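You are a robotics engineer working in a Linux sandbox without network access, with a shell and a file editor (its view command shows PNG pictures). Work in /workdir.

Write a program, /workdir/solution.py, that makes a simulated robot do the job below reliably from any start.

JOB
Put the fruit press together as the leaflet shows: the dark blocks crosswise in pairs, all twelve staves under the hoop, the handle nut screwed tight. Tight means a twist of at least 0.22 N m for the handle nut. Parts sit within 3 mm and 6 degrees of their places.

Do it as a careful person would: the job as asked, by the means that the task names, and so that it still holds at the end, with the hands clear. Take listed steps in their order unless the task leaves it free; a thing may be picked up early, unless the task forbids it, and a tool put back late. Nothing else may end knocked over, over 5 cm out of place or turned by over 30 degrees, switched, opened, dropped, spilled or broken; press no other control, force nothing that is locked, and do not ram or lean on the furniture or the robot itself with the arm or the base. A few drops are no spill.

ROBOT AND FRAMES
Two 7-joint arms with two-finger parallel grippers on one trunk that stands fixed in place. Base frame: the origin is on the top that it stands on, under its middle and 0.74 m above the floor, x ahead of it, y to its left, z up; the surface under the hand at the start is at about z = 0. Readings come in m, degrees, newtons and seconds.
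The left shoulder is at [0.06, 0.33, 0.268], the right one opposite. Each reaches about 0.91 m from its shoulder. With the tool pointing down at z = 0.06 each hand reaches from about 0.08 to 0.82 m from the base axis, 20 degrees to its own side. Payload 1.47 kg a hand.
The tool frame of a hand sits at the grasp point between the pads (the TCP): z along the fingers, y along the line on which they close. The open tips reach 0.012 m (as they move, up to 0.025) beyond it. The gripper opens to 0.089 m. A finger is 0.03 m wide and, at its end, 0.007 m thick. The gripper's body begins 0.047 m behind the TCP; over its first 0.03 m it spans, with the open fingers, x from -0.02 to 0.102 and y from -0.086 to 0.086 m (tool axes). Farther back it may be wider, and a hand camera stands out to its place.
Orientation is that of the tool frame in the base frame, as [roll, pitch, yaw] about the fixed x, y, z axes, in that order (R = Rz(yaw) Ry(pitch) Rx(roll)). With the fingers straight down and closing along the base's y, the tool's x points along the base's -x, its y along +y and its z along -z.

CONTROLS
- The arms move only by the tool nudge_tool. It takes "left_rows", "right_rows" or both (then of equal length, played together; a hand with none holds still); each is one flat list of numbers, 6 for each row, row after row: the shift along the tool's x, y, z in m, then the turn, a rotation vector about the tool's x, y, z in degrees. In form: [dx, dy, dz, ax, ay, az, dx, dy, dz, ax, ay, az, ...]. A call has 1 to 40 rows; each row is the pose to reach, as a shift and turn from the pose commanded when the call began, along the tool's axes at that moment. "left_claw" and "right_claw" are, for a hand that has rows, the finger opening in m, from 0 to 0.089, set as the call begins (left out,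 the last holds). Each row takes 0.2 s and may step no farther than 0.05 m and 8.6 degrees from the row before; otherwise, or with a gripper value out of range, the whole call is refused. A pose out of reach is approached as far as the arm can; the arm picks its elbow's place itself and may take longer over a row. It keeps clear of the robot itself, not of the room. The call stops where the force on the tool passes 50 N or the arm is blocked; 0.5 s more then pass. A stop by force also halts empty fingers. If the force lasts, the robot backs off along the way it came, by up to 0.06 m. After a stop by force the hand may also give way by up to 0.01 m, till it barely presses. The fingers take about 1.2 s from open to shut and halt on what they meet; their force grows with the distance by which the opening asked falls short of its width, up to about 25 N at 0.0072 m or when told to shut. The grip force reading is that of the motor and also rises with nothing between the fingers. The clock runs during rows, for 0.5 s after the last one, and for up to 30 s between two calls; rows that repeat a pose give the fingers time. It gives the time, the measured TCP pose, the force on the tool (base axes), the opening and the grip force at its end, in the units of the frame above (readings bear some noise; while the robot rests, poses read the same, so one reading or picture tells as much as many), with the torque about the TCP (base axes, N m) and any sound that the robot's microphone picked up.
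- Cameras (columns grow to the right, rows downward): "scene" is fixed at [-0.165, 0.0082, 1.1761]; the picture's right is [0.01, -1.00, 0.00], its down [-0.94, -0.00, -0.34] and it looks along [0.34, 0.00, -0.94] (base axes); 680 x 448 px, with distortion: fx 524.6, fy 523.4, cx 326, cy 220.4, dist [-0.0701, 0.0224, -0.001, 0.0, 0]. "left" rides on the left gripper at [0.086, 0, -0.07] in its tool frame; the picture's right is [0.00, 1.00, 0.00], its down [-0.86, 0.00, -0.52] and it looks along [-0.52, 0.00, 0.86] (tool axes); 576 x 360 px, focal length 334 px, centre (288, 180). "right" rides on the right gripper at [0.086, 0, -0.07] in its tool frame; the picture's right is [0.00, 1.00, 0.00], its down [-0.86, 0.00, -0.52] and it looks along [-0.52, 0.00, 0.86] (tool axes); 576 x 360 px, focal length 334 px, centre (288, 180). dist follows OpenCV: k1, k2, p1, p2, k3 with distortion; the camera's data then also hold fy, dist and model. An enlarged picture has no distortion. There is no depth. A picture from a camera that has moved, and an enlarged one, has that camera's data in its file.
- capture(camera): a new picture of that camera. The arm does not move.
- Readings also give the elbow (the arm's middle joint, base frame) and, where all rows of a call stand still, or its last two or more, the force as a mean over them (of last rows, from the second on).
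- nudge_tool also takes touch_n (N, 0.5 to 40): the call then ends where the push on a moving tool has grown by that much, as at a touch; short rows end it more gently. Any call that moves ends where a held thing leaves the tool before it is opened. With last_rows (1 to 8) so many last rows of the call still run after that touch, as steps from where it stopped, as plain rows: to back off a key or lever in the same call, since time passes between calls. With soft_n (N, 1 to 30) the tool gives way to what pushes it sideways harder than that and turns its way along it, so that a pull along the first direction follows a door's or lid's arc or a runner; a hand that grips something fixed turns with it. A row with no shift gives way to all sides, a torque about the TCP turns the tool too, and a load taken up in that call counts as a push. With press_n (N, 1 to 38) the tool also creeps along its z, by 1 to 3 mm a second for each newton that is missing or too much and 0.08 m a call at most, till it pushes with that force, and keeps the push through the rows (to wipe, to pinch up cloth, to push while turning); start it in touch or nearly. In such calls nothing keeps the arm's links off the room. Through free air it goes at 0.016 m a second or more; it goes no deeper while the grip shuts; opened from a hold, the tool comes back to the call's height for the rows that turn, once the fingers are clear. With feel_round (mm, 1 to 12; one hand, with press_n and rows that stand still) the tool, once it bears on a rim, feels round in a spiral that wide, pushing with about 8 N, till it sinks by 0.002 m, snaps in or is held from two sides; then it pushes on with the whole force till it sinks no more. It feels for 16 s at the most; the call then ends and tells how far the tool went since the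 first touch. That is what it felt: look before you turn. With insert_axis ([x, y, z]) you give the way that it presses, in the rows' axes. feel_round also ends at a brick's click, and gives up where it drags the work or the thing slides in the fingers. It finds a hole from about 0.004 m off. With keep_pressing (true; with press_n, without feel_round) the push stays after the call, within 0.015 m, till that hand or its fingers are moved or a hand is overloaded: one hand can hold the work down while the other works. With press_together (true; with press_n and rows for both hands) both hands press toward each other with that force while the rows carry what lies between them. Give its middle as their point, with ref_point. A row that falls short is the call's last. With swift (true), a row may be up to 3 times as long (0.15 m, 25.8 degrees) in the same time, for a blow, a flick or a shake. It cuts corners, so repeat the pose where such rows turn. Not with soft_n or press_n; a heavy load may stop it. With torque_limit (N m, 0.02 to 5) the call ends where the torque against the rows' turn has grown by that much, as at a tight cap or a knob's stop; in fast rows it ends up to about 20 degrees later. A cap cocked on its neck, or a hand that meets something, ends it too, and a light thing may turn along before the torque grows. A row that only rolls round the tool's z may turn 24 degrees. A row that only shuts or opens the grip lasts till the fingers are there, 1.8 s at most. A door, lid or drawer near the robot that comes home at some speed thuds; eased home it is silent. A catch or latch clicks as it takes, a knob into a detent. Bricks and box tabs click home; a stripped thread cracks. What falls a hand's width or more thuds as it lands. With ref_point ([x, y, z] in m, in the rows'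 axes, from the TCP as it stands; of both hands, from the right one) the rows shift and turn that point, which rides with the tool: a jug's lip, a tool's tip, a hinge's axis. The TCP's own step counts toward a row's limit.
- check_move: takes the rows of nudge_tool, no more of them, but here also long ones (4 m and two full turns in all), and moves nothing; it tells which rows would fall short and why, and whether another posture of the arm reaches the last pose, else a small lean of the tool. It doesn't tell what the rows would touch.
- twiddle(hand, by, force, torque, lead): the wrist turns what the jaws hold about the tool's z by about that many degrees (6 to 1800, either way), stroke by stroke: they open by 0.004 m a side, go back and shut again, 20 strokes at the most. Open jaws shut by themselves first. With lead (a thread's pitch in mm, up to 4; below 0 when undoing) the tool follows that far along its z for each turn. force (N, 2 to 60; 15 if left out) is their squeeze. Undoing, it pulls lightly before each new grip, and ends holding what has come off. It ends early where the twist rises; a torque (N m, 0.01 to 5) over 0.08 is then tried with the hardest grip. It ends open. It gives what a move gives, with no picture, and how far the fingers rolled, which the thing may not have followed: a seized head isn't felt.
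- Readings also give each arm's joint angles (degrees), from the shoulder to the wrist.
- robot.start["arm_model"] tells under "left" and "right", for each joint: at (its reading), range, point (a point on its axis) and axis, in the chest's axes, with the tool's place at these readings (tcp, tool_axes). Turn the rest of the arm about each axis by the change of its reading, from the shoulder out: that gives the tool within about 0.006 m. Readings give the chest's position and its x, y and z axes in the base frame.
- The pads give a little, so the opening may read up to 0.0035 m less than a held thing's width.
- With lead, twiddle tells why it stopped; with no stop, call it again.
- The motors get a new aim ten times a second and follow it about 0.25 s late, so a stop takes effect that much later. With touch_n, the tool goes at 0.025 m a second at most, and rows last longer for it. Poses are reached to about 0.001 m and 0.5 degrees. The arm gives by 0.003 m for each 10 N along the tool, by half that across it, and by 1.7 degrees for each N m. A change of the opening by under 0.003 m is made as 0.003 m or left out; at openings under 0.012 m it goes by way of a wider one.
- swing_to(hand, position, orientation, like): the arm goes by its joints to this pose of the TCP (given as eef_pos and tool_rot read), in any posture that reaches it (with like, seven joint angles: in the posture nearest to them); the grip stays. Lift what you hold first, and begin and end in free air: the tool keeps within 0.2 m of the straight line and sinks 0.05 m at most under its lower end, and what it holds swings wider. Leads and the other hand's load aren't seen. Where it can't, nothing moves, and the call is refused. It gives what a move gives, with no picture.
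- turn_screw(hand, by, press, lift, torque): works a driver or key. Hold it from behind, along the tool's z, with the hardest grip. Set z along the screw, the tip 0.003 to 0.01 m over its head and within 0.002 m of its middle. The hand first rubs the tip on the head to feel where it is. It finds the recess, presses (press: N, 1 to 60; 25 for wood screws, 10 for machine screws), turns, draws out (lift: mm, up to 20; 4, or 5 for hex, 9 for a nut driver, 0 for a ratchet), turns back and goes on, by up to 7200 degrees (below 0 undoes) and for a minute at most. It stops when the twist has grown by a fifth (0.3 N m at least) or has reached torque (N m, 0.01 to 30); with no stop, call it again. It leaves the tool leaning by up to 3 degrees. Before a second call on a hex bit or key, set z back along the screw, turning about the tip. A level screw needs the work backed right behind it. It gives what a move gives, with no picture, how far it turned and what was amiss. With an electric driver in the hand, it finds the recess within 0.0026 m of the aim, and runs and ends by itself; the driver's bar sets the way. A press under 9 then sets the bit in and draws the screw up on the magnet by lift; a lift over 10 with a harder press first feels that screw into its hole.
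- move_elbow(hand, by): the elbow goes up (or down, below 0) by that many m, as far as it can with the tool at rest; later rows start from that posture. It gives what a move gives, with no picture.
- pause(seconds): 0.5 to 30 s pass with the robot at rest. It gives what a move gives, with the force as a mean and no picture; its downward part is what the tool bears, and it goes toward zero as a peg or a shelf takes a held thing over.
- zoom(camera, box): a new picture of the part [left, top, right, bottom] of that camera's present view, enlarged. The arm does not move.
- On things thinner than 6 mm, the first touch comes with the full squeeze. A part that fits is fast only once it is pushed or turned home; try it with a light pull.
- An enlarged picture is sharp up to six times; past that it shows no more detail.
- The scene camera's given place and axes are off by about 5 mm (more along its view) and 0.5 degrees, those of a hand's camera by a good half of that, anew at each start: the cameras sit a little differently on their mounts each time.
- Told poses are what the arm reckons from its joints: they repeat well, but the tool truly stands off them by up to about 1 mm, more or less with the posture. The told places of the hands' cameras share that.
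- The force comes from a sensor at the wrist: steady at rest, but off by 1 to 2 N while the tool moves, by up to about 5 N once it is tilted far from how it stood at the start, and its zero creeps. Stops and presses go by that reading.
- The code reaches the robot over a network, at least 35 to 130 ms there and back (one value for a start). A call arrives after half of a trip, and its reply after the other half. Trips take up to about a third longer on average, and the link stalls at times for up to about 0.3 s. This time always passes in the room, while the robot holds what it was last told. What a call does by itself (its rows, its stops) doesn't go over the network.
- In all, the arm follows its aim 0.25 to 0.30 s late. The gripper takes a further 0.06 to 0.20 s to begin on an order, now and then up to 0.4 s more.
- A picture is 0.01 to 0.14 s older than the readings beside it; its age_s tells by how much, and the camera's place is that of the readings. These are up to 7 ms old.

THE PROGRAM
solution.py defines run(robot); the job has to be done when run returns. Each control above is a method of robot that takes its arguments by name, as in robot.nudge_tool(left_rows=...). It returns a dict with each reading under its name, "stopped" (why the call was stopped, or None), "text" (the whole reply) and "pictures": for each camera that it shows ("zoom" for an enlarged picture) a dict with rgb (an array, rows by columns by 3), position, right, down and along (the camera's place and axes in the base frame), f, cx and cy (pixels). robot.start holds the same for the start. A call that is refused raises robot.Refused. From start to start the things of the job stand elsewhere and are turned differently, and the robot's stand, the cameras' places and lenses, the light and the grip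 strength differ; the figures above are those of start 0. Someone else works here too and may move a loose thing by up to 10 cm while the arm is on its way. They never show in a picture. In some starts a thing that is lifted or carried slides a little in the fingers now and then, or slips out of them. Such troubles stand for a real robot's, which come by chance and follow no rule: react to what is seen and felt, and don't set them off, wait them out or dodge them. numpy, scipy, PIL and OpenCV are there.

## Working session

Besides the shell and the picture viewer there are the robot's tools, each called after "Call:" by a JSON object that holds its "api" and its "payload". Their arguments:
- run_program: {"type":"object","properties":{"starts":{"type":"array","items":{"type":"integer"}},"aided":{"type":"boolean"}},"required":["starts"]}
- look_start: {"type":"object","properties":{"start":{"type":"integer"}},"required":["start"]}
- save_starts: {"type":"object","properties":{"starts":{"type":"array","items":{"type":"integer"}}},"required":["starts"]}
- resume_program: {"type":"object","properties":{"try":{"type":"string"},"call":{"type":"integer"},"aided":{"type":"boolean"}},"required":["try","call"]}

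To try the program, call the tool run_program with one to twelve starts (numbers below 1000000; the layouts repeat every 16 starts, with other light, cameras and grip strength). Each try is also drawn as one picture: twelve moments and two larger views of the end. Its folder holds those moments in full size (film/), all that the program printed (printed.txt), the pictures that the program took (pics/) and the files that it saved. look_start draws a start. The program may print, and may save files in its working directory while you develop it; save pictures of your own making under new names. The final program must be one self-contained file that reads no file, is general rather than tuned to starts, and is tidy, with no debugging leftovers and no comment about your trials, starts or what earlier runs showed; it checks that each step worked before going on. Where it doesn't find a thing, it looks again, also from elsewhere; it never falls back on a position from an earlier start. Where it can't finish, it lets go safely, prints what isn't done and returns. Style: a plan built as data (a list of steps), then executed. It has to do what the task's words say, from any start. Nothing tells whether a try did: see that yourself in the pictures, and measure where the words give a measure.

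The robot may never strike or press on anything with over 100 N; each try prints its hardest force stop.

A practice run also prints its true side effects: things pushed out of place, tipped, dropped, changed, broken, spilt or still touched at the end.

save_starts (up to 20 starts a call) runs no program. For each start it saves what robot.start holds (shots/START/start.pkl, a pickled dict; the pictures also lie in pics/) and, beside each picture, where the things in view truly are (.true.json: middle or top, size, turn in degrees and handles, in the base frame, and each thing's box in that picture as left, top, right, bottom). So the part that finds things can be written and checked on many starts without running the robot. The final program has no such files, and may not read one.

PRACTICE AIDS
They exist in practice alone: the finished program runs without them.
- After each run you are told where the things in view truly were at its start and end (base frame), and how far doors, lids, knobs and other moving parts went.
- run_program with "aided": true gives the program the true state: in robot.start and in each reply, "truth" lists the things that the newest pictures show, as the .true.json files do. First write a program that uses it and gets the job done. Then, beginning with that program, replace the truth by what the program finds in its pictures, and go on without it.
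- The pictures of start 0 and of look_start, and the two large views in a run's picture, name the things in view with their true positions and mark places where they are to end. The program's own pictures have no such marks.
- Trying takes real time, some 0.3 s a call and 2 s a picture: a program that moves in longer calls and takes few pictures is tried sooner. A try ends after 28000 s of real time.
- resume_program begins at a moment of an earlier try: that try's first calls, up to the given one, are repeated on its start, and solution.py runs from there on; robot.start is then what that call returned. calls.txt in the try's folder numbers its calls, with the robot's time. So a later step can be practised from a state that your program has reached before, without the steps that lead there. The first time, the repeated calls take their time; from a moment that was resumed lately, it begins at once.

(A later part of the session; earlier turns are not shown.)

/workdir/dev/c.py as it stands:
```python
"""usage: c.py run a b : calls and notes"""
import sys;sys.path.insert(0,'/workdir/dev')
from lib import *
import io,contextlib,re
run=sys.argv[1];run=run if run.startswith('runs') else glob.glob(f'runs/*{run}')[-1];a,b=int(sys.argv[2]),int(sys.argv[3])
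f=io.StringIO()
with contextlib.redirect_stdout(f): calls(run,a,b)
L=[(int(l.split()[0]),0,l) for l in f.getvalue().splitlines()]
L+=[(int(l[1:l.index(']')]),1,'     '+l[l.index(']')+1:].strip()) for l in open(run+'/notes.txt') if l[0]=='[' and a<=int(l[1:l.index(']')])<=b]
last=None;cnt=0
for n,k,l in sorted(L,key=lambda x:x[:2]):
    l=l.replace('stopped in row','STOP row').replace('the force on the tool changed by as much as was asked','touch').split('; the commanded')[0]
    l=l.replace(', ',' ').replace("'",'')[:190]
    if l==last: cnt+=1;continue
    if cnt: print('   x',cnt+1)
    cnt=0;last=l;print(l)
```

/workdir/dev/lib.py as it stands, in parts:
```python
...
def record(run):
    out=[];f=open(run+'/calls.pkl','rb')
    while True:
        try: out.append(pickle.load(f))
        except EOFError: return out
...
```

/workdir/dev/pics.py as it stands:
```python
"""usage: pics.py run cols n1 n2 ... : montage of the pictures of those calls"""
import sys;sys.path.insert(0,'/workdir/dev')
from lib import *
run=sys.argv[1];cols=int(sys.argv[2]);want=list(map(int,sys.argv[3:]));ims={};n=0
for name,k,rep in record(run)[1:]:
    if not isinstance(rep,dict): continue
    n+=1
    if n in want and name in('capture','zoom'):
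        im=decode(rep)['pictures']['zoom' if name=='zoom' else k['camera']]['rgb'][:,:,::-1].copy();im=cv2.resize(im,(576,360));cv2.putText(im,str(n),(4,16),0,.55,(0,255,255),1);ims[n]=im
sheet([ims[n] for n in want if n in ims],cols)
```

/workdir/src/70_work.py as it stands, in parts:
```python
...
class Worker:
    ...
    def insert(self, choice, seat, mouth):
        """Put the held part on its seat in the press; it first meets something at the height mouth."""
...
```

Call:
{"api": "run_program", "payload": {"starts": [52,53,54,55], "aided": true}}

```text
start 52: the program ran to its end; ended at 1118 s after 620 calls; force stops 0; side effects: none; picture: runs/025_start52/film.png
truly, at the start (base frame, m): press pan middle [0.318, 0.18, 0.068], turned -90.0 degrees; oak stave middle [0.385, 0.43, 0.056], turned -2.0 degrees; oak stave middle [0.383, 0.38, 0.056], turned -2.0 degrees; oak stave middle [0.381, 0.33, 0.056], turned -2.0 degrees; oak stave middle [0.441, 0.428, 0.056], turned -2.0 degrees; oak stave middle [0.439, 0.378, 0.056], turned -2.0 degrees; oak stave middle [0.437, 0.328, 0.056], turned -2.0 degrees; oak stave middle [0.413, 0.002, 0.056], turned 4.0 degrees; oak stave middle [0.416, -0.048, 0.056], turned 4.0 degrees; oak stave middle [0.42, -0.098, 0.056], turned 4.0 degrees; oak stave middle [0.469, 0.006, 0.056], turned 4.0 degrees; oak stave middle [0.472, -0.044, 0.056], turned 4.0 degrees; oak stave middle [0.476, -0.094, 0.056], turned 4.0 degrees; dark press block middle [0.257, 0.539, 0.013], turned -58.0 degrees; dark press block middle [0.043, 0.457, 0.013], turned 145.0 degrees; dark press block middle [0.55, 0.531, 0.013], turned -68.0 degrees
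truly, at the end (base frame, m): press pan middle [0.318, 0.18, 0.068], turned -90.0 degrees; oak stave middle [0.487, 0.341, 0.005], turned -96.0 degrees; oak stave middle [0.254, 0.503, 0.15], turned 0.0 degrees; oak stave middle [0.346, 0.242, 0.08], turned 60.0 degrees; oak stave middle [0.31, 0.226, 0.083], turned 90.0 degrees; oak stave middle [0.254, 0.503, 0.05], turned 180.0 degrees; dark press block middle [0.28, 0.18, 0.059], turned 91.0 degrees; oak pressing disc middle [0.309, 0.179, 0.045], turned 51.0 degrees; basket hoop middle [0.268, -0.026, 0.009], turned -87.0 degrees; handle nut middle [0.323, -0.299, 0.016], turned -149.0 degrees
[89] == shift block left 0.81 2 17 (0.0 1.4 33.6 | -110.4 110.4 29.6) (387.0 601.1 0.0 | 0
[134] TROUBLE the block is not where it was
[179] DROP block [0.2019 0.1825 0.2279]
[181] TROUBLE the block slipped out of the fingers
[228] DROP collar [ 0.1498 -0.0104  0.2064]
[230] TROUBLE the collar slipped out of the fingers
[391] DROP stave [0.3848 0.1694 0.2299]
[393] TROUBLE the stave slipped out of the fingers
[400] == shift stave left 1.07 4 16 (-21.7 0.0 43.0 | 0.0 90.0 0.0) (520.0 611.6 5.0 | 69.
[421] == shift stave left 0.51 0 4 (-25.3 0.0 81.1 | 0.0 135.0 0.0) (520.0 561.6 0.0 | -0.
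[449] DROP stave [0.4148 0.3377 0.2046]
[451] TROUBLE the stave slipped out of the fingers
[539] DROP stave [0.3086 0.2459 0.2203]
[541] TROUBLE the stave slipped out of the fingers
[566] TROUBLE the stave does not go down to its seat
[603] TROUBLE the stave does not go down to its seat
[617] TROUBLE no hand can get at the stave
[617] TROUBLE no hand can get at the stave
[617] TROUBLE no hand can get at the stave
[617] TROUBLE no hand can get at the stave
[617] TROUBLE no hand can get at the stave
[617] TROUBLE no hand can get at the stave
[617] TROUBLE no hand can get at the stave
[617] TROUBLE no hand can get at the stave
[617] TROUBLE no hand can get at the stave
Could not stand a stave in its slot (9 of 12): no hand can get at the stave.
Not done: stand a stave in its slot (9 of 12); stand a stave in its slot (10 of 12); stand a stave in its slot (11 of 12); stand a stave in its slot (12 of 12); put the hoop over the staves; set the handle nut on the spindle; screw the handle nut tight; take the hands clear.
calls 619 real 1432 cpu 176

start 53: the program ran to its end; ended at 1193 s after 692 calls; force stops 0; side effects: none; picture: runs/025_start53/film.png
truly, at the start (base frame, m): press pan middle [0.368, -0.02, 0.068], turned -90.0 degrees; oak stave middle [0.475, 0.23, 0.056], turned 1.0 degrees; oak stave middle [0.476, 0.181, 0.056], turned 1.0 degrees; oak stave middle [0.476, 0.131, 0.056], turned 1.0 degrees; oak stave middle [0.531, 0.231, 0.056], turned 1.0 degrees; oak stave middle [0.532, 0.181, 0.056], turned 1.0 degrees; oak stave middle [0.532, 0.131, 0.056], turned 1.0 degrees; oak stave middle [0.444, -0.205, 0.056], turned 6.0 degrees; oak stave middle [0.449, -0.254, 0.056], turned 6.0 degrees; oak stave middle [0.454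, -0.304, 0.056], turned 6.0 degrees; oak stave middle [0.499, -0.199, 0.056], turned 6.0 degrees; oak stave middle [0.505, -0.249, 0.056], turned 6.0 degrees; oak stave middle [0.51, -0.298, 0.056], turned 6.0 degrees; dark press block middle [0.347, 0.439, 0.013], turned 61.0 degrees; dark press block middle [0.313, 0.307, 0.013], turned -176.0 degrees; dark press block middle [0.434, 0.315, 0.013], turned 121.0 degrees
truly, at the end (base frame, m): press pan middle [0.368, -0.02, 0.068], turned -90.0 degrees; oak stave middle [0.36, 0.047, 0.08], turned -90.0 degrees; oak stave middle [0.36, -0.087, 0.08], turned -90.0 degrees; oak stave middle [0.418, -0.053, 0.08], turned -30.0 degrees; oak stave middle [0.302, 0.013, 0.08], turned 150.0 degrees; oak stave middle [0.293, -0.02, 0.08], turned 180.0 degrees; oak stave middle [0.427, -0.02, 0.08], turned 0.0 degrees; oak stave middle [0.327, -0.079, 0.08], turned -120.0 degrees; oak stave middle [0.301, -0.053, 0.08], turned 30.0 degrees; oak stave middle [0.327, 0.038, 0.08], turned 120.0 degrees; oak stave middle [0.394, -0.077, 0.08], turned -60.0 degrees; oak stave middle [0.394, 0.038, 0.08], turned 60.0 degrees; oak stave middle [0.418, 0.013, 0.08], turned 30.0 degrees; dark press block middle [0.331, -0.021, 0.059], turned -90.0 degrees; dark press block middle [0.36, -0.049, 0.085], turned 180.0 degrees; dark press block middle [0.361, 0.008, 0.085], turned -180.0 degrees
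[47] DROP disc [0.333  0.0607 0.2294]
[49] TROUBLE the disc slipped out of the fingers
[197] DROP collar [ 0.2548 -0.0595  0.2212]
[199] TROUBLE the collar slipped out of the fingers
[250] DROP stave [0.5176 0.1596 0.2563]
[252] TROUBLE the stave slipped out of the fingers
[278] == shift stave left 1.12 3 4 (-0.0 -18.9 76.3 | -100.8 100.8 41.8) (520.0 381.4 0.0 
[352] DROP stave [0.4754 0.1307 0.1823]
[354] TROUBLE the stave slipped out of the fingers
[556] DROP stave [ 0.4491 -0.2552  0.1202]
[558] TROUBLE the stave slipped out of the fingers
[577] TROUBLE the stave slipped out of the fingers
[599] == shift stave right 1.42 2 4 (-25.9 0.0 75.5 | 158.9 -0.0 84.5) (273.0 -461.9 0.0 |
[679] TROUBLE the hoop slipped out of the fingers
[690] TROUBLE no hand can get at the hoop
[690] TROUBLE no hand can get at the hoop
[690] TROUBLE no hand can get at the hoop
[690] TROUBLE no hand can get at the hoop
[690] TROUBLE no hand can get at the hoop
[690] TROUBLE no hand can get at the hoop
[690] TROUBLE no hand can get at the hoop
[690] TROUBLE no hand can get at the hoop
[690] TROUBLE no hand can get at the hoop
[690] TROUBLE no hand can get at the hoop
[690] TROUBLE no hand can get at the hoop
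Could not put the hoop over the staves: no hand can get at the hoop.
Not done: put the hoop over the staves; set the handle nut on the spindle; screw the handle nut tight; take the hands clear.
calls 692 real 2339 cpu 973

start 54: the program ran to its end; ended at 1374 s after 756 calls; force stops 0; side effects: none; picture: runs/025_start54/film.png
truly, at the start (base frame, m): press pan middle [0.213, -0.062, 0.068], turned -70.0 degrees; oak stave middle [0.435, 0.021, 0.056], turned 20.0 degrees; oak stave middle [0.453, -0.026, 0.056], turned 20.0 degrees; oak stave middle [0.47, -0.073, 0.056], turned 20.0 degrees; oak stave middle [0.488, 0.04, 0.056], turned 20.0 degrees; oak stave middle [0.505, -0.007, 0.056], turned 20.0 degrees; oak stave middle [0.522, -0.053, 0.056], turned 20.0 degrees; oak stave middle [0.383, -0.344, 0.056], turned 22.0 degrees; oak stave middle [0.401, -0.391, 0.056], turned 22.0 degrees; oak stave middle [0.42, -0.437, 0.056], turned 22.0 degrees; oak stave middle [0.435, -0.323, 0.056], turned 22.0 degrees; oak stave middle [0.453, -0.37, 0.056], turned 22.0 degrees; oak stave middle [0.472, -0.416, 0.056], turned 22.0 degrees; dark press block middle [0.336, 0.159, 0.013], turned -11.0 degrees; dark press block middle [0.441, 0.147, 0.013], turned -177.0 degrees; dark press block middle [0.165, 0.128, 0.013], turned -110.0 degrees
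truly, at the end (base frame, m): press pan middle [0.213, -0.062, 0.068], turned -70.0 degrees; oak stave middle [0.217, 0.001, 0.08], turned 80.0 degrees; oak stave middle [0.183, -0.002, 0.08], turned 110.0 degrees; oak stave middle [0.162, -0.116, 0.08], turned 49.0 degrees; oak stave middle [0.271, -0.076, 0.08], turned -10.0 degrees; oak stave middle [0.194, -0.13, 0.08], turned 80.0 degrees; oak stave middle [0.268, -0.041, 0.08], turned -160.0 degrees; oak stave middle [0.256, -0.108, 0.08], turned 140.0 degrees; oak stave middle [0.248, -0.013, 0.08], turned 50.0 degrees; oak stave middle [0.229, -0.128, 0.08], turned 110.0 degrees; oak stave middle [0.142, -0.087, 0.08], turned 20.0 degrees; oak stave middle [0.139, -0.053, 0.08], turned 170.0 degrees; oak stave middle [0.155, -0.022, 0.08], turned 140.0 degrees; dark press block middle [0.233, -0.056, 0.059], turned 110.0 degrees; dark press block middle [0.178, -0.075, 0.059], turned 110.0 degrees; dark press block middle [0.196, -0.039, 0.085], turned -160.0 degrees
[158] DROP collar [ 0.2047 -0.0653  0.1793]
[160] TROUBLE the collar slipped out of the fingers
[198] DROP stave [ 0.4697 -0.0732  0.1447]
[200] TROUBLE the stave slipped out of the fingers
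[284] DROP stave [0.3711 0.0105 0.2194]
[286] TROUBLE the stave slipped out of the fingers
[297] == shift stave right 1.48 3 4 (-0.0 -18.9 76.3 | -100.8 100.8 41.8) (330.0 122.2 0.0
[555] TROUBLE the hoop is off its seat
[587] == shift nut right 1.98 2 3 (-22.8 0.0 22.5 | 160.4 -0.0 81.7) (520.3 -565.4 3.3 | -
[617] DROP nut [ 0.2048 -0.066   0.1917]
[619] TROUBLE the nut slipped out of the fingers
The handle nut is down and bore a twist of 0.41 N m.
The press is put together.
calls 756 real 2199 cpu 196

start 55: the program ran to its end; ended at 1690 s after 903 calls; force stops 0; side effects: none; picture: runs/025_start55/film.png
truly, at the start (base frame, m): press pan middle [0.29, 0.138, 0.068], turned 179.0 degrees; oak stave middle [0.442, 0.302, 0.056], turned 0.0 degrees; oak stave middle [0.442, 0.252, 0.056], turned 0.0 degrees; oak stave middle [0.442, 0.202, 0.056], turned 0.0 degrees; oak stave middle [0.498, 0.302, 0.056], turned 0.0 degrees; oak stave middle [0.498, 0.252, 0.056], turned 0.0 degrees; oak stave middle [0.498, 0.202, 0.056], turned 0.0 degrees; oak stave middle [0.467, -0.031, 0.056], turned -9.0 degrees; oak stave middle [0.459, -0.081, 0.056], turned -9.0 degrees; oak stave middle [0.452, -0.13, 0.056], turned -9.0 degrees; oak stave middle [0.522, -0.04, 0.056], turned -9.0 degrees; oak stave middle [0.515, -0.089, 0.056], turned -9.0 degrees; oak stave middle [0.507, -0.139, 0.056], turned -9.0 degrees; dark press block middle [0.17, 0.339, 0.013], turned -76.0 degrees; dark press block middle [0.373, 0.386, 0.013], turned 27.0 degrees; dark press block middle [0.196, 0.477, 0.013], turned 113.0 degrees
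truly, at the end (base frame, m): press pan middle [0.29, 0.138, 0.068], turned 179.0 degrees; oak stave middle [0.256, 0.089, 0.08], turned -121.0 degrees; oak stave middle [0.348, 0.112, 0.08], turned -30.0 degrees; oak stave middle [0.357, 0.145, 0.08], turned 0.0 degrees; oak stave middle [0.29, 0.079, 0.08], turned -91.0 degrees; oak stave middle [0.259, 0.201, 0.08], turned 119.0 degrees; oak stave middle [0.323, 0.088, 0.08], turned -60.0 degrees; oak stave middle [0.324, 0.204, 0.08], turned 60.0 degrees; oak stave middle [0.236, 0.178, 0.08], turned 149.0 degrees; oak stave middle [0.291, 0.209, 0.08], turned -91.0 degrees; oak stave middle [0.348, 0.179, 0.08], turned 29.0 degrees; oak stave middle [0.227, 0.147, 0.08], turned -1.0 degrees; oak stave middle [0.231, 0.114, 0.08], turned -151.0 degrees; dark press block middle [0.261, 0.147, 0.085], turned -89.0 degrees; dark press block middle [0.29, 0.175, 0.059], turned 179.0 degrees; dark press block middle [0.319, 0.147, 0.085], turned 90.0 degrees
[71] TROUBLE the block is not where it was
[87] DROP block [0.4651 0.3975 0.1176]
[89] TROUBLE the block slipped out of the fingers
[97] == shift block left 2.06 15 17 (19.0 0.0 26.3 | -0.0 -125.0 -0.0) (463.0 470.0 0.0 | 
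[267] DROP stave [0.4342 0.1892 0.2055]
[269] TROUBLE the stave slipped out of the fingers
[277] == shift stave left 1.71 1 2 (-25.3 0.0 30.4 | 90.0 0.0 155.9) (311.0 391.0 100.0 | 
[308] DROP stave [0.4011 0.0957 0.2369]
[310] TROUBLE the stave slipped out of the fingers
[446] DROP stave [ 0.4593 -0.0824  0.1559]
[448] TROUBLE the stave slipped out of the fingers
[470] == shift stave left 1.18 3 4 (-0.0 -18.9 76.3 | -100.8 100.8 41.8) (311.0 -314.9 0.0
[520] DROP stave [0.262  0.0989 0.251 ]
[522] TROUBLE the stave slipped out of the fingers
[544] == shift stave left 0.88 1 4 (-23.9 0.0 85.6 | 0.0 144.0 0.0) (140.0 -99.3 0.0 | -0.
[686] DROP hoop [0.288  0.1459 0.1781]
[688] TROUBLE the hoop slipped out of the fingers
[723] == shift nut right 2.52 2 3 (-22.8 0.0 22.5 | 160.4 -0.0 81.7) (425.0 -275.3 3.3 | 1
[734] DROP nut [ 0.4599 -0.2405  0.0992]
[736] TROUBLE the nut slipped out of the fingers
[752] == shift nut right 1.11 0 3 (-21.6 0.0 23.4 | 0.0 135.0 0.0) (330.0 -216.5 3.3 | 11.
The handle nut is down and bore a twist of 0.52 N m.
The press is put together.
calls 903 real 3479 cpu 1123
```

```bash
cd /workdir && grep -n "seek\|rummage\|==\|TROUBLE\|DROP\|STEP" runs/025_start52/notes.txt | awk -F'[][]' '$2>385' | cut -c1-360; python3 dev/pics.py runs/025_start52 3 $(python3 - <<'EOF'
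import sys;sys.path.insert(0,'/workdir/dev')
from lib import *
n=0;o=[]
for name,k,rep in record('runs/025_start52')[1:]:
    if isinstance(rep,dict):
        n+=1
        if name in('capture','zoom') and 540<n<556: o.append(n)
print(*o[:6])
EOF
)
```

```text
136:[391] DROP stave [0.3848 0.1694 0.2299]
137:[393] TROUBLE the stave slipped out of the fingers
138:[400] seek stave (496.0 254.0 5.0 | -119.9 14.6 119.9) [('(495.1 254.6 4.7 | -119.9 14.6 120.0)', array([0.96, 1.  , 0.95]), 'T[0.2 0.5 0.3 tilt 90/90]'), ('(495.1 254.4 4.2 | -119.4 15.0 120.5)', array([0.96, 1.  , 0.95]), 'T[0.4 0.6 0.3 tilt 90/90]')] 1
139:[400] == shift stave left 1.07 4 16 (-21.7 0.0 43.0 | 0.0 90.0 0.0) (520.0 611.6 5.0 | 69.3 69.3 -69.3)
144:[421] == shift stave left 0.51 0 4 (-25.3 0.0 81.1 | 0.0 135.0 0.0) (520.0 561.6 0.0 | -0.0 -0.0 -90.0)
149:[439] == stave left 0.81 0
152:[449] DROP stave [0.4148 0.3377 0.2046]
153:[451] TROUBLE the stave slipped out of the fingers
154:[463] seek stave (482.7 290.3 5.0 | -65.7 71.5 65.7) [('(483.0 292.0 5.1 | -65.7 71.5 65.7)', array([0.96, 0.98, 0.96]), 'T[-0.0 -0.2 0.8 tilt 90/90]'), ('(483.0 292.0 5.4 | -66.1 71.7 65.3)', array([0.96, 0.97, 0.96]), 'T[-0.1 -0.2 0.8 tilt 90/90]')] 1
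155:[463] == stave left 0.96 0
163:[488] STEP 13 stand a stave in its slot (7 of 12) 869
164:[488] == stave left 0.57 0
172:[507] STEP 14 stand a stave in its slot (8 of 12) 903
173:[507] == stave left 0.77 0
181:[529] STEP 15 stand a stave in its slot (9 of 12) 940
182:[529] == stave left 0.83 0
185:[539] DROP stave [0.3086 0.2459 0.2203]
186:[541] TROUBLE the stave slipped out of the fingers
187:[549] seek stave (483.7 289.8 5.0 | -65.7 71.5 65.7) [('(483.0 291.9 4.9 | -65.7 71.6 65.6)', array([0.99, 1.  , 0.63]), 'T[0.1 -0.3 0.7 tilt 90/90]'), ('(483.2 291.7 5.4 | -66.7 71.5 65.0)', array([0.98, 1.  , 0.63]), 'T[0.2 -0.3 0.6 tilt 90/89]')] 1
188:[549] == stave left 0.89 0
194:[566] TROUBLE the stave does not go down to its seat
197:[584] seek stave (482.4 290.8 5.0 | -65.7 71.5 65.7) [('(483.0 291.4 4.8 | -65.6 71.5 65.6)', array([0.95, 1.  , 0.74]), 'T[0.2 -0.3 0.3 tilt 90/90]'), ('(483.0 291.4 4.5 | -65.5 71.4 65.6)', array([0.95, 1.  , 0.74]), 'T[0.3 -0.3 0.2 tilt 90/90]')] 1
198:[584] == stave left 1.18 0
204:[603] TROUBLE the stave does not go down to its seat
207:[617] seek stave (482.5 290.8 5.0 | -65.7 71.5 65.7) [('(482.8 291.5 4.4 | -65.6 71.6 65.6)', array([0.96, 1.  , 0.63]), 'T[0.6 -0.1 0.3 tilt 90/90]'), ('(482.8 291.4 4.2 | -65.7 71.6 65.6)', array([0.94, 1.  , 0.63]), 'T[0.8 -0.1 0.3 tilt 90/90]')] 1
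208:[617] TROUBLE no hand can get at the stave
209:[617] TROUBLE no hand can get at the stave
210:[617] TROUBLE no hand can get at the stave
211:[617] TROUBLE no hand can get at the stave
212:[617] TROUBLE no hand can get at the stave
213:[617] TROUBLE no hand can get at the stave
214:[617] TROUBLE no hand can get at the stave
215:[617] TROUBLE no hand can get at the stave
216:[617] TROUBLE no hand can get at the stave
```

View /workdir/tmp/a.png

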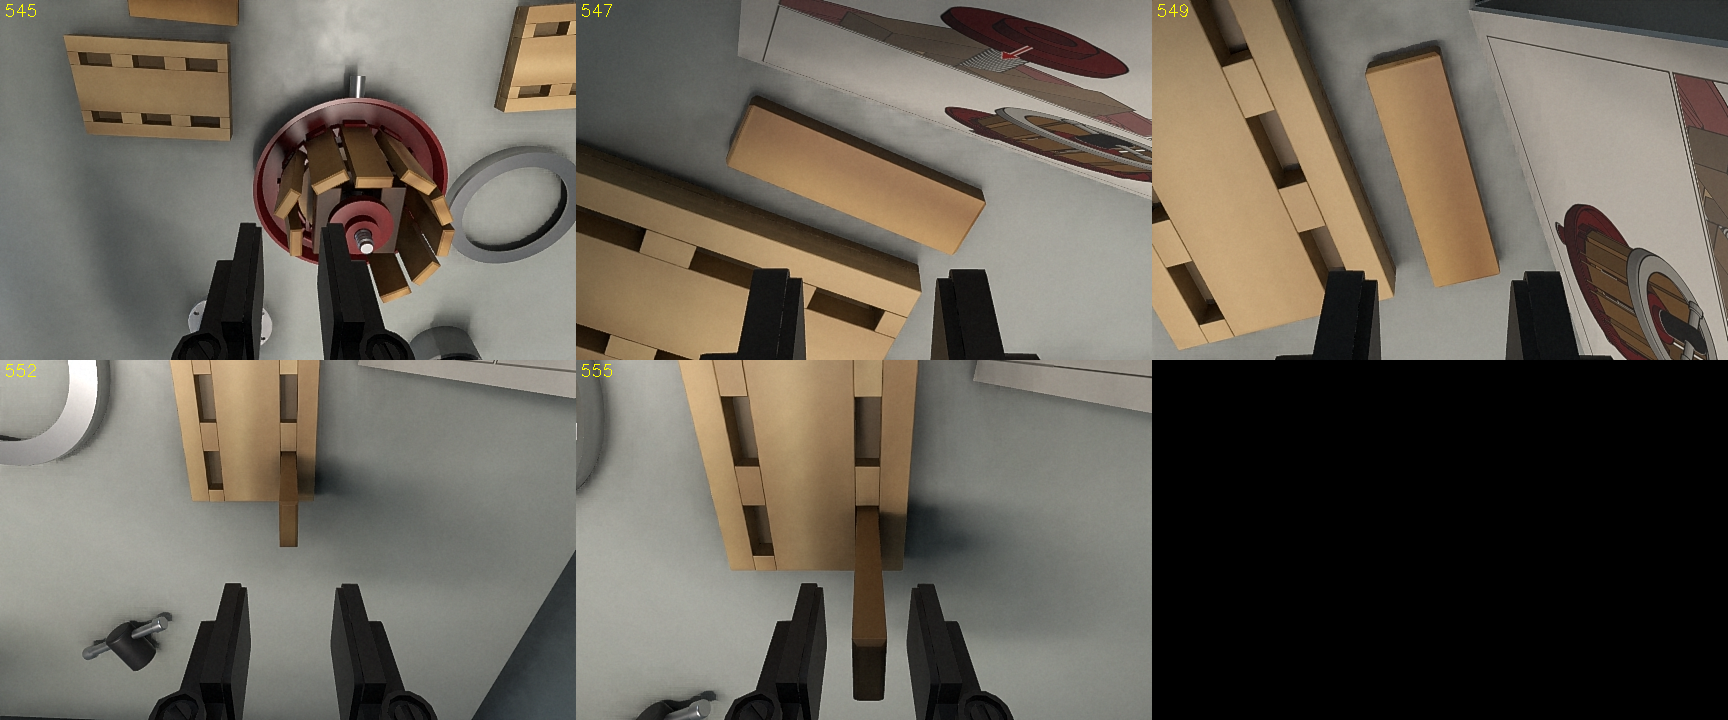

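```bash
cd /workdir && python3 dev/c.py 025_start53 660 692 | cut -c1-330; python3 dev/pics.py runs/025_start53 3 $(seq 672 690)
```

```text
660 nudge r  [0.4189 0.0123 0.1498] [179.9 0.2 -59.9] F [-0.2 0.3 0.0] w 0.01 1148.7 
661 nudge r  [0.4179 0.0116 0.1491] [179.9 0.2 -60.4] F [-0.2 0.5 -0.2] w 0.01 1149.8 
662 nudge r  [0.418 0.0113 0.149] [179.9 0.7 -59.9] F [-0.1 0.3 0.0] w 0.01 1150.8 
663 nudge r {touch_n: 5} [0.4187 0.0119 0.1286] [179.9 0.2 -60.0] F [-0.3 0.0 0.8] w 0.01 1152.9 STOP row 8 (right hand): touch
     lower (0.5 -0.3 -0.1 | -0.1 -0.0 0.1) [-0.3  0.   0.8] (0 0)
664 nudge r {right_claw: 0.02} [0.4187 0.0119 0.1285] [179.9 0.2 -60.0] F [-0.1 0.1 0.0] w 0.02 1154.1 
665 nudge r  [0.4183 0.0116 0.1917] [179.9 0.2 -60.0] F [-0.2 0.4 0.2] w 0.02 1155.5 
666 capture r
     pan (0.0 -0.2 0.0 | -0.1 -0.1 0.0) [0.82 0.98 0.22]
     placed (0.3 -0.8 0.2 | 0.1 -0.1 0.2) [0.93 1.   0.64] T[-0.2 -0.0 0.1 tilt 180/0]
     STEP 19 put the hoop over the staves 1156
     == hoop right 0.45 0
667 nudge r {right_claw: 0.042} [0.4183 0.0116 0.1915] [179.9 0.2 -60.0] F [-0.1 0.4 0.2] w 0.042 1160.5 
668 swing r  [0.4181 0.0116 0.2521] [-180.0 0.3 -60.0] F [-0.2 0.5 0.0] w 0.042 1161.6 
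669 swing r  [0.3651 -0.2379 0.1787] [-179.8 0.3 -89.3] F [-0.2 0.5 0.2] w 0.042 1163.2 
670 swing r  [0.3656 -0.238 0.1184] [180.0 0.1 -89.2] F [-0.4 0.2 0.1] w 0.042 1164.2 
671 zoom r
     examine hoop (0.2 -0.7 -0.5 | -0.2 -0.3 0.0) [0.84 1.   0.82]
672 nudge r  [0.364 -0.2375 0.0741] [-179.7 -0.3 -89.7] F [0.1 0.4 0.3] w 0.042 1165.7 
673 nudge r {touch_n: 8} [0.3658 -0.2382 0.0289] [-179.7 -0.3 -89.2] F [0.0 0.2 0.1] w 0.042 1168.4 
674 capture r
     examine hoop (0.3 -0.7 0.1 | -0.7 -0.3 0.1) [0.87 1.   0.52]
675 nudge r {right_claw: 0.0} [0.3658 -0.2382 0.029] [-179.6 -0.3 -89.2] F [-0.4 1.4 0.5] w 0.0208 1170.2 
676 nudge r  [0.3653 -0.2385 0.0537] [-179.8 -0.1 -89.2] F [-0.1 0.4 -2.8] w 0.0208 1171.7 
677 nudge r  [0.3658 -0.2386 0.1594] [-179.7 -0.3 -89.7] F [0.0 0.2 -2.6] w 0.0208 1173.6 
678 swing r  [0.3661 -0.2383 0.2212] [180.0 -0.3 -89.7] F [-0.1 0.3 0.1] w 0.02 1174.8 
679 swing r  [0.3663 -0.2382 0.2206] [179.9 -0.3 -89.7] F [0.0 0.3 0.2] w 0.0 1175.5 stopped (right hand): the held thing left the tool
     TROUBLE the hoop slipped out of the fingers
680 nudge r {right_claw: 0.03} [0.3663 -0.2383 0.2205] [179.9 -0.3 -89.7] F [-0.1 0.3 0.1] w 0.03 1177.0 
681 swing r  [0.3666 -0.2382 0.281] [180.0 -0.3 -89.7] F [0.0 0.3 -0.3] w 0.03 1178.2 
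682 swing r  [0.33 -0.3297 0.3414] [180.0 -3.0 -69.7] F [0.2 0.7 -0.2] w 0.03 1179.6 
683 swing r  [0.331 -0.3294 0.2809] [179.9 -3.1 -69.7] F [-0.1 0.3 0.2] w 0.03 1180.6 
684 capture r
685 swing r  [0.3876 -0.2713 0.2815] [179.8 -3.0 -19.4] F [-0.3 0.4 -0.1] w 0.03 1183.4 
686 capture r
687 swing r  [0.4873 -0.2607 0.1993] [179.8 -2.9 -19.6] F [-0.3 0.4 0.1] w 0.03 1185.5 
688 zoom r
689 swing r  [0.4685 -0.1959 0.2] [179.8 -3.3 50.7] F [-0.3 0.3 0.3] w 0.03 1187.8 
690 zoom r
     seek hoop (431.5 -241.3 18.0 | 0.1 180.0 0.0) [((431.6 -240.7 17.9 | -0.5 179.9 -0.0) array([0.45 0.99 0.62]) T?) ((430.9 -240.2 30.7 | 0.0 170.9 -4.2) array([0.74 0.92 0.81]) T?)] 1
     TROUBLE no hand can get at the hoop
   x 11
691 swing l  [0.4399 0.5599 0.3795] [-180.0 0.1 0.0] F [-0.1 -0.8 -0.1] w 0.02 1190.5 
692 swing r  [0.3195 -0.4997 0.3795] [-180.0 -0.2 -89.9] F [-0.7 0.6 -0.4] w 0.03 1193.1 
```

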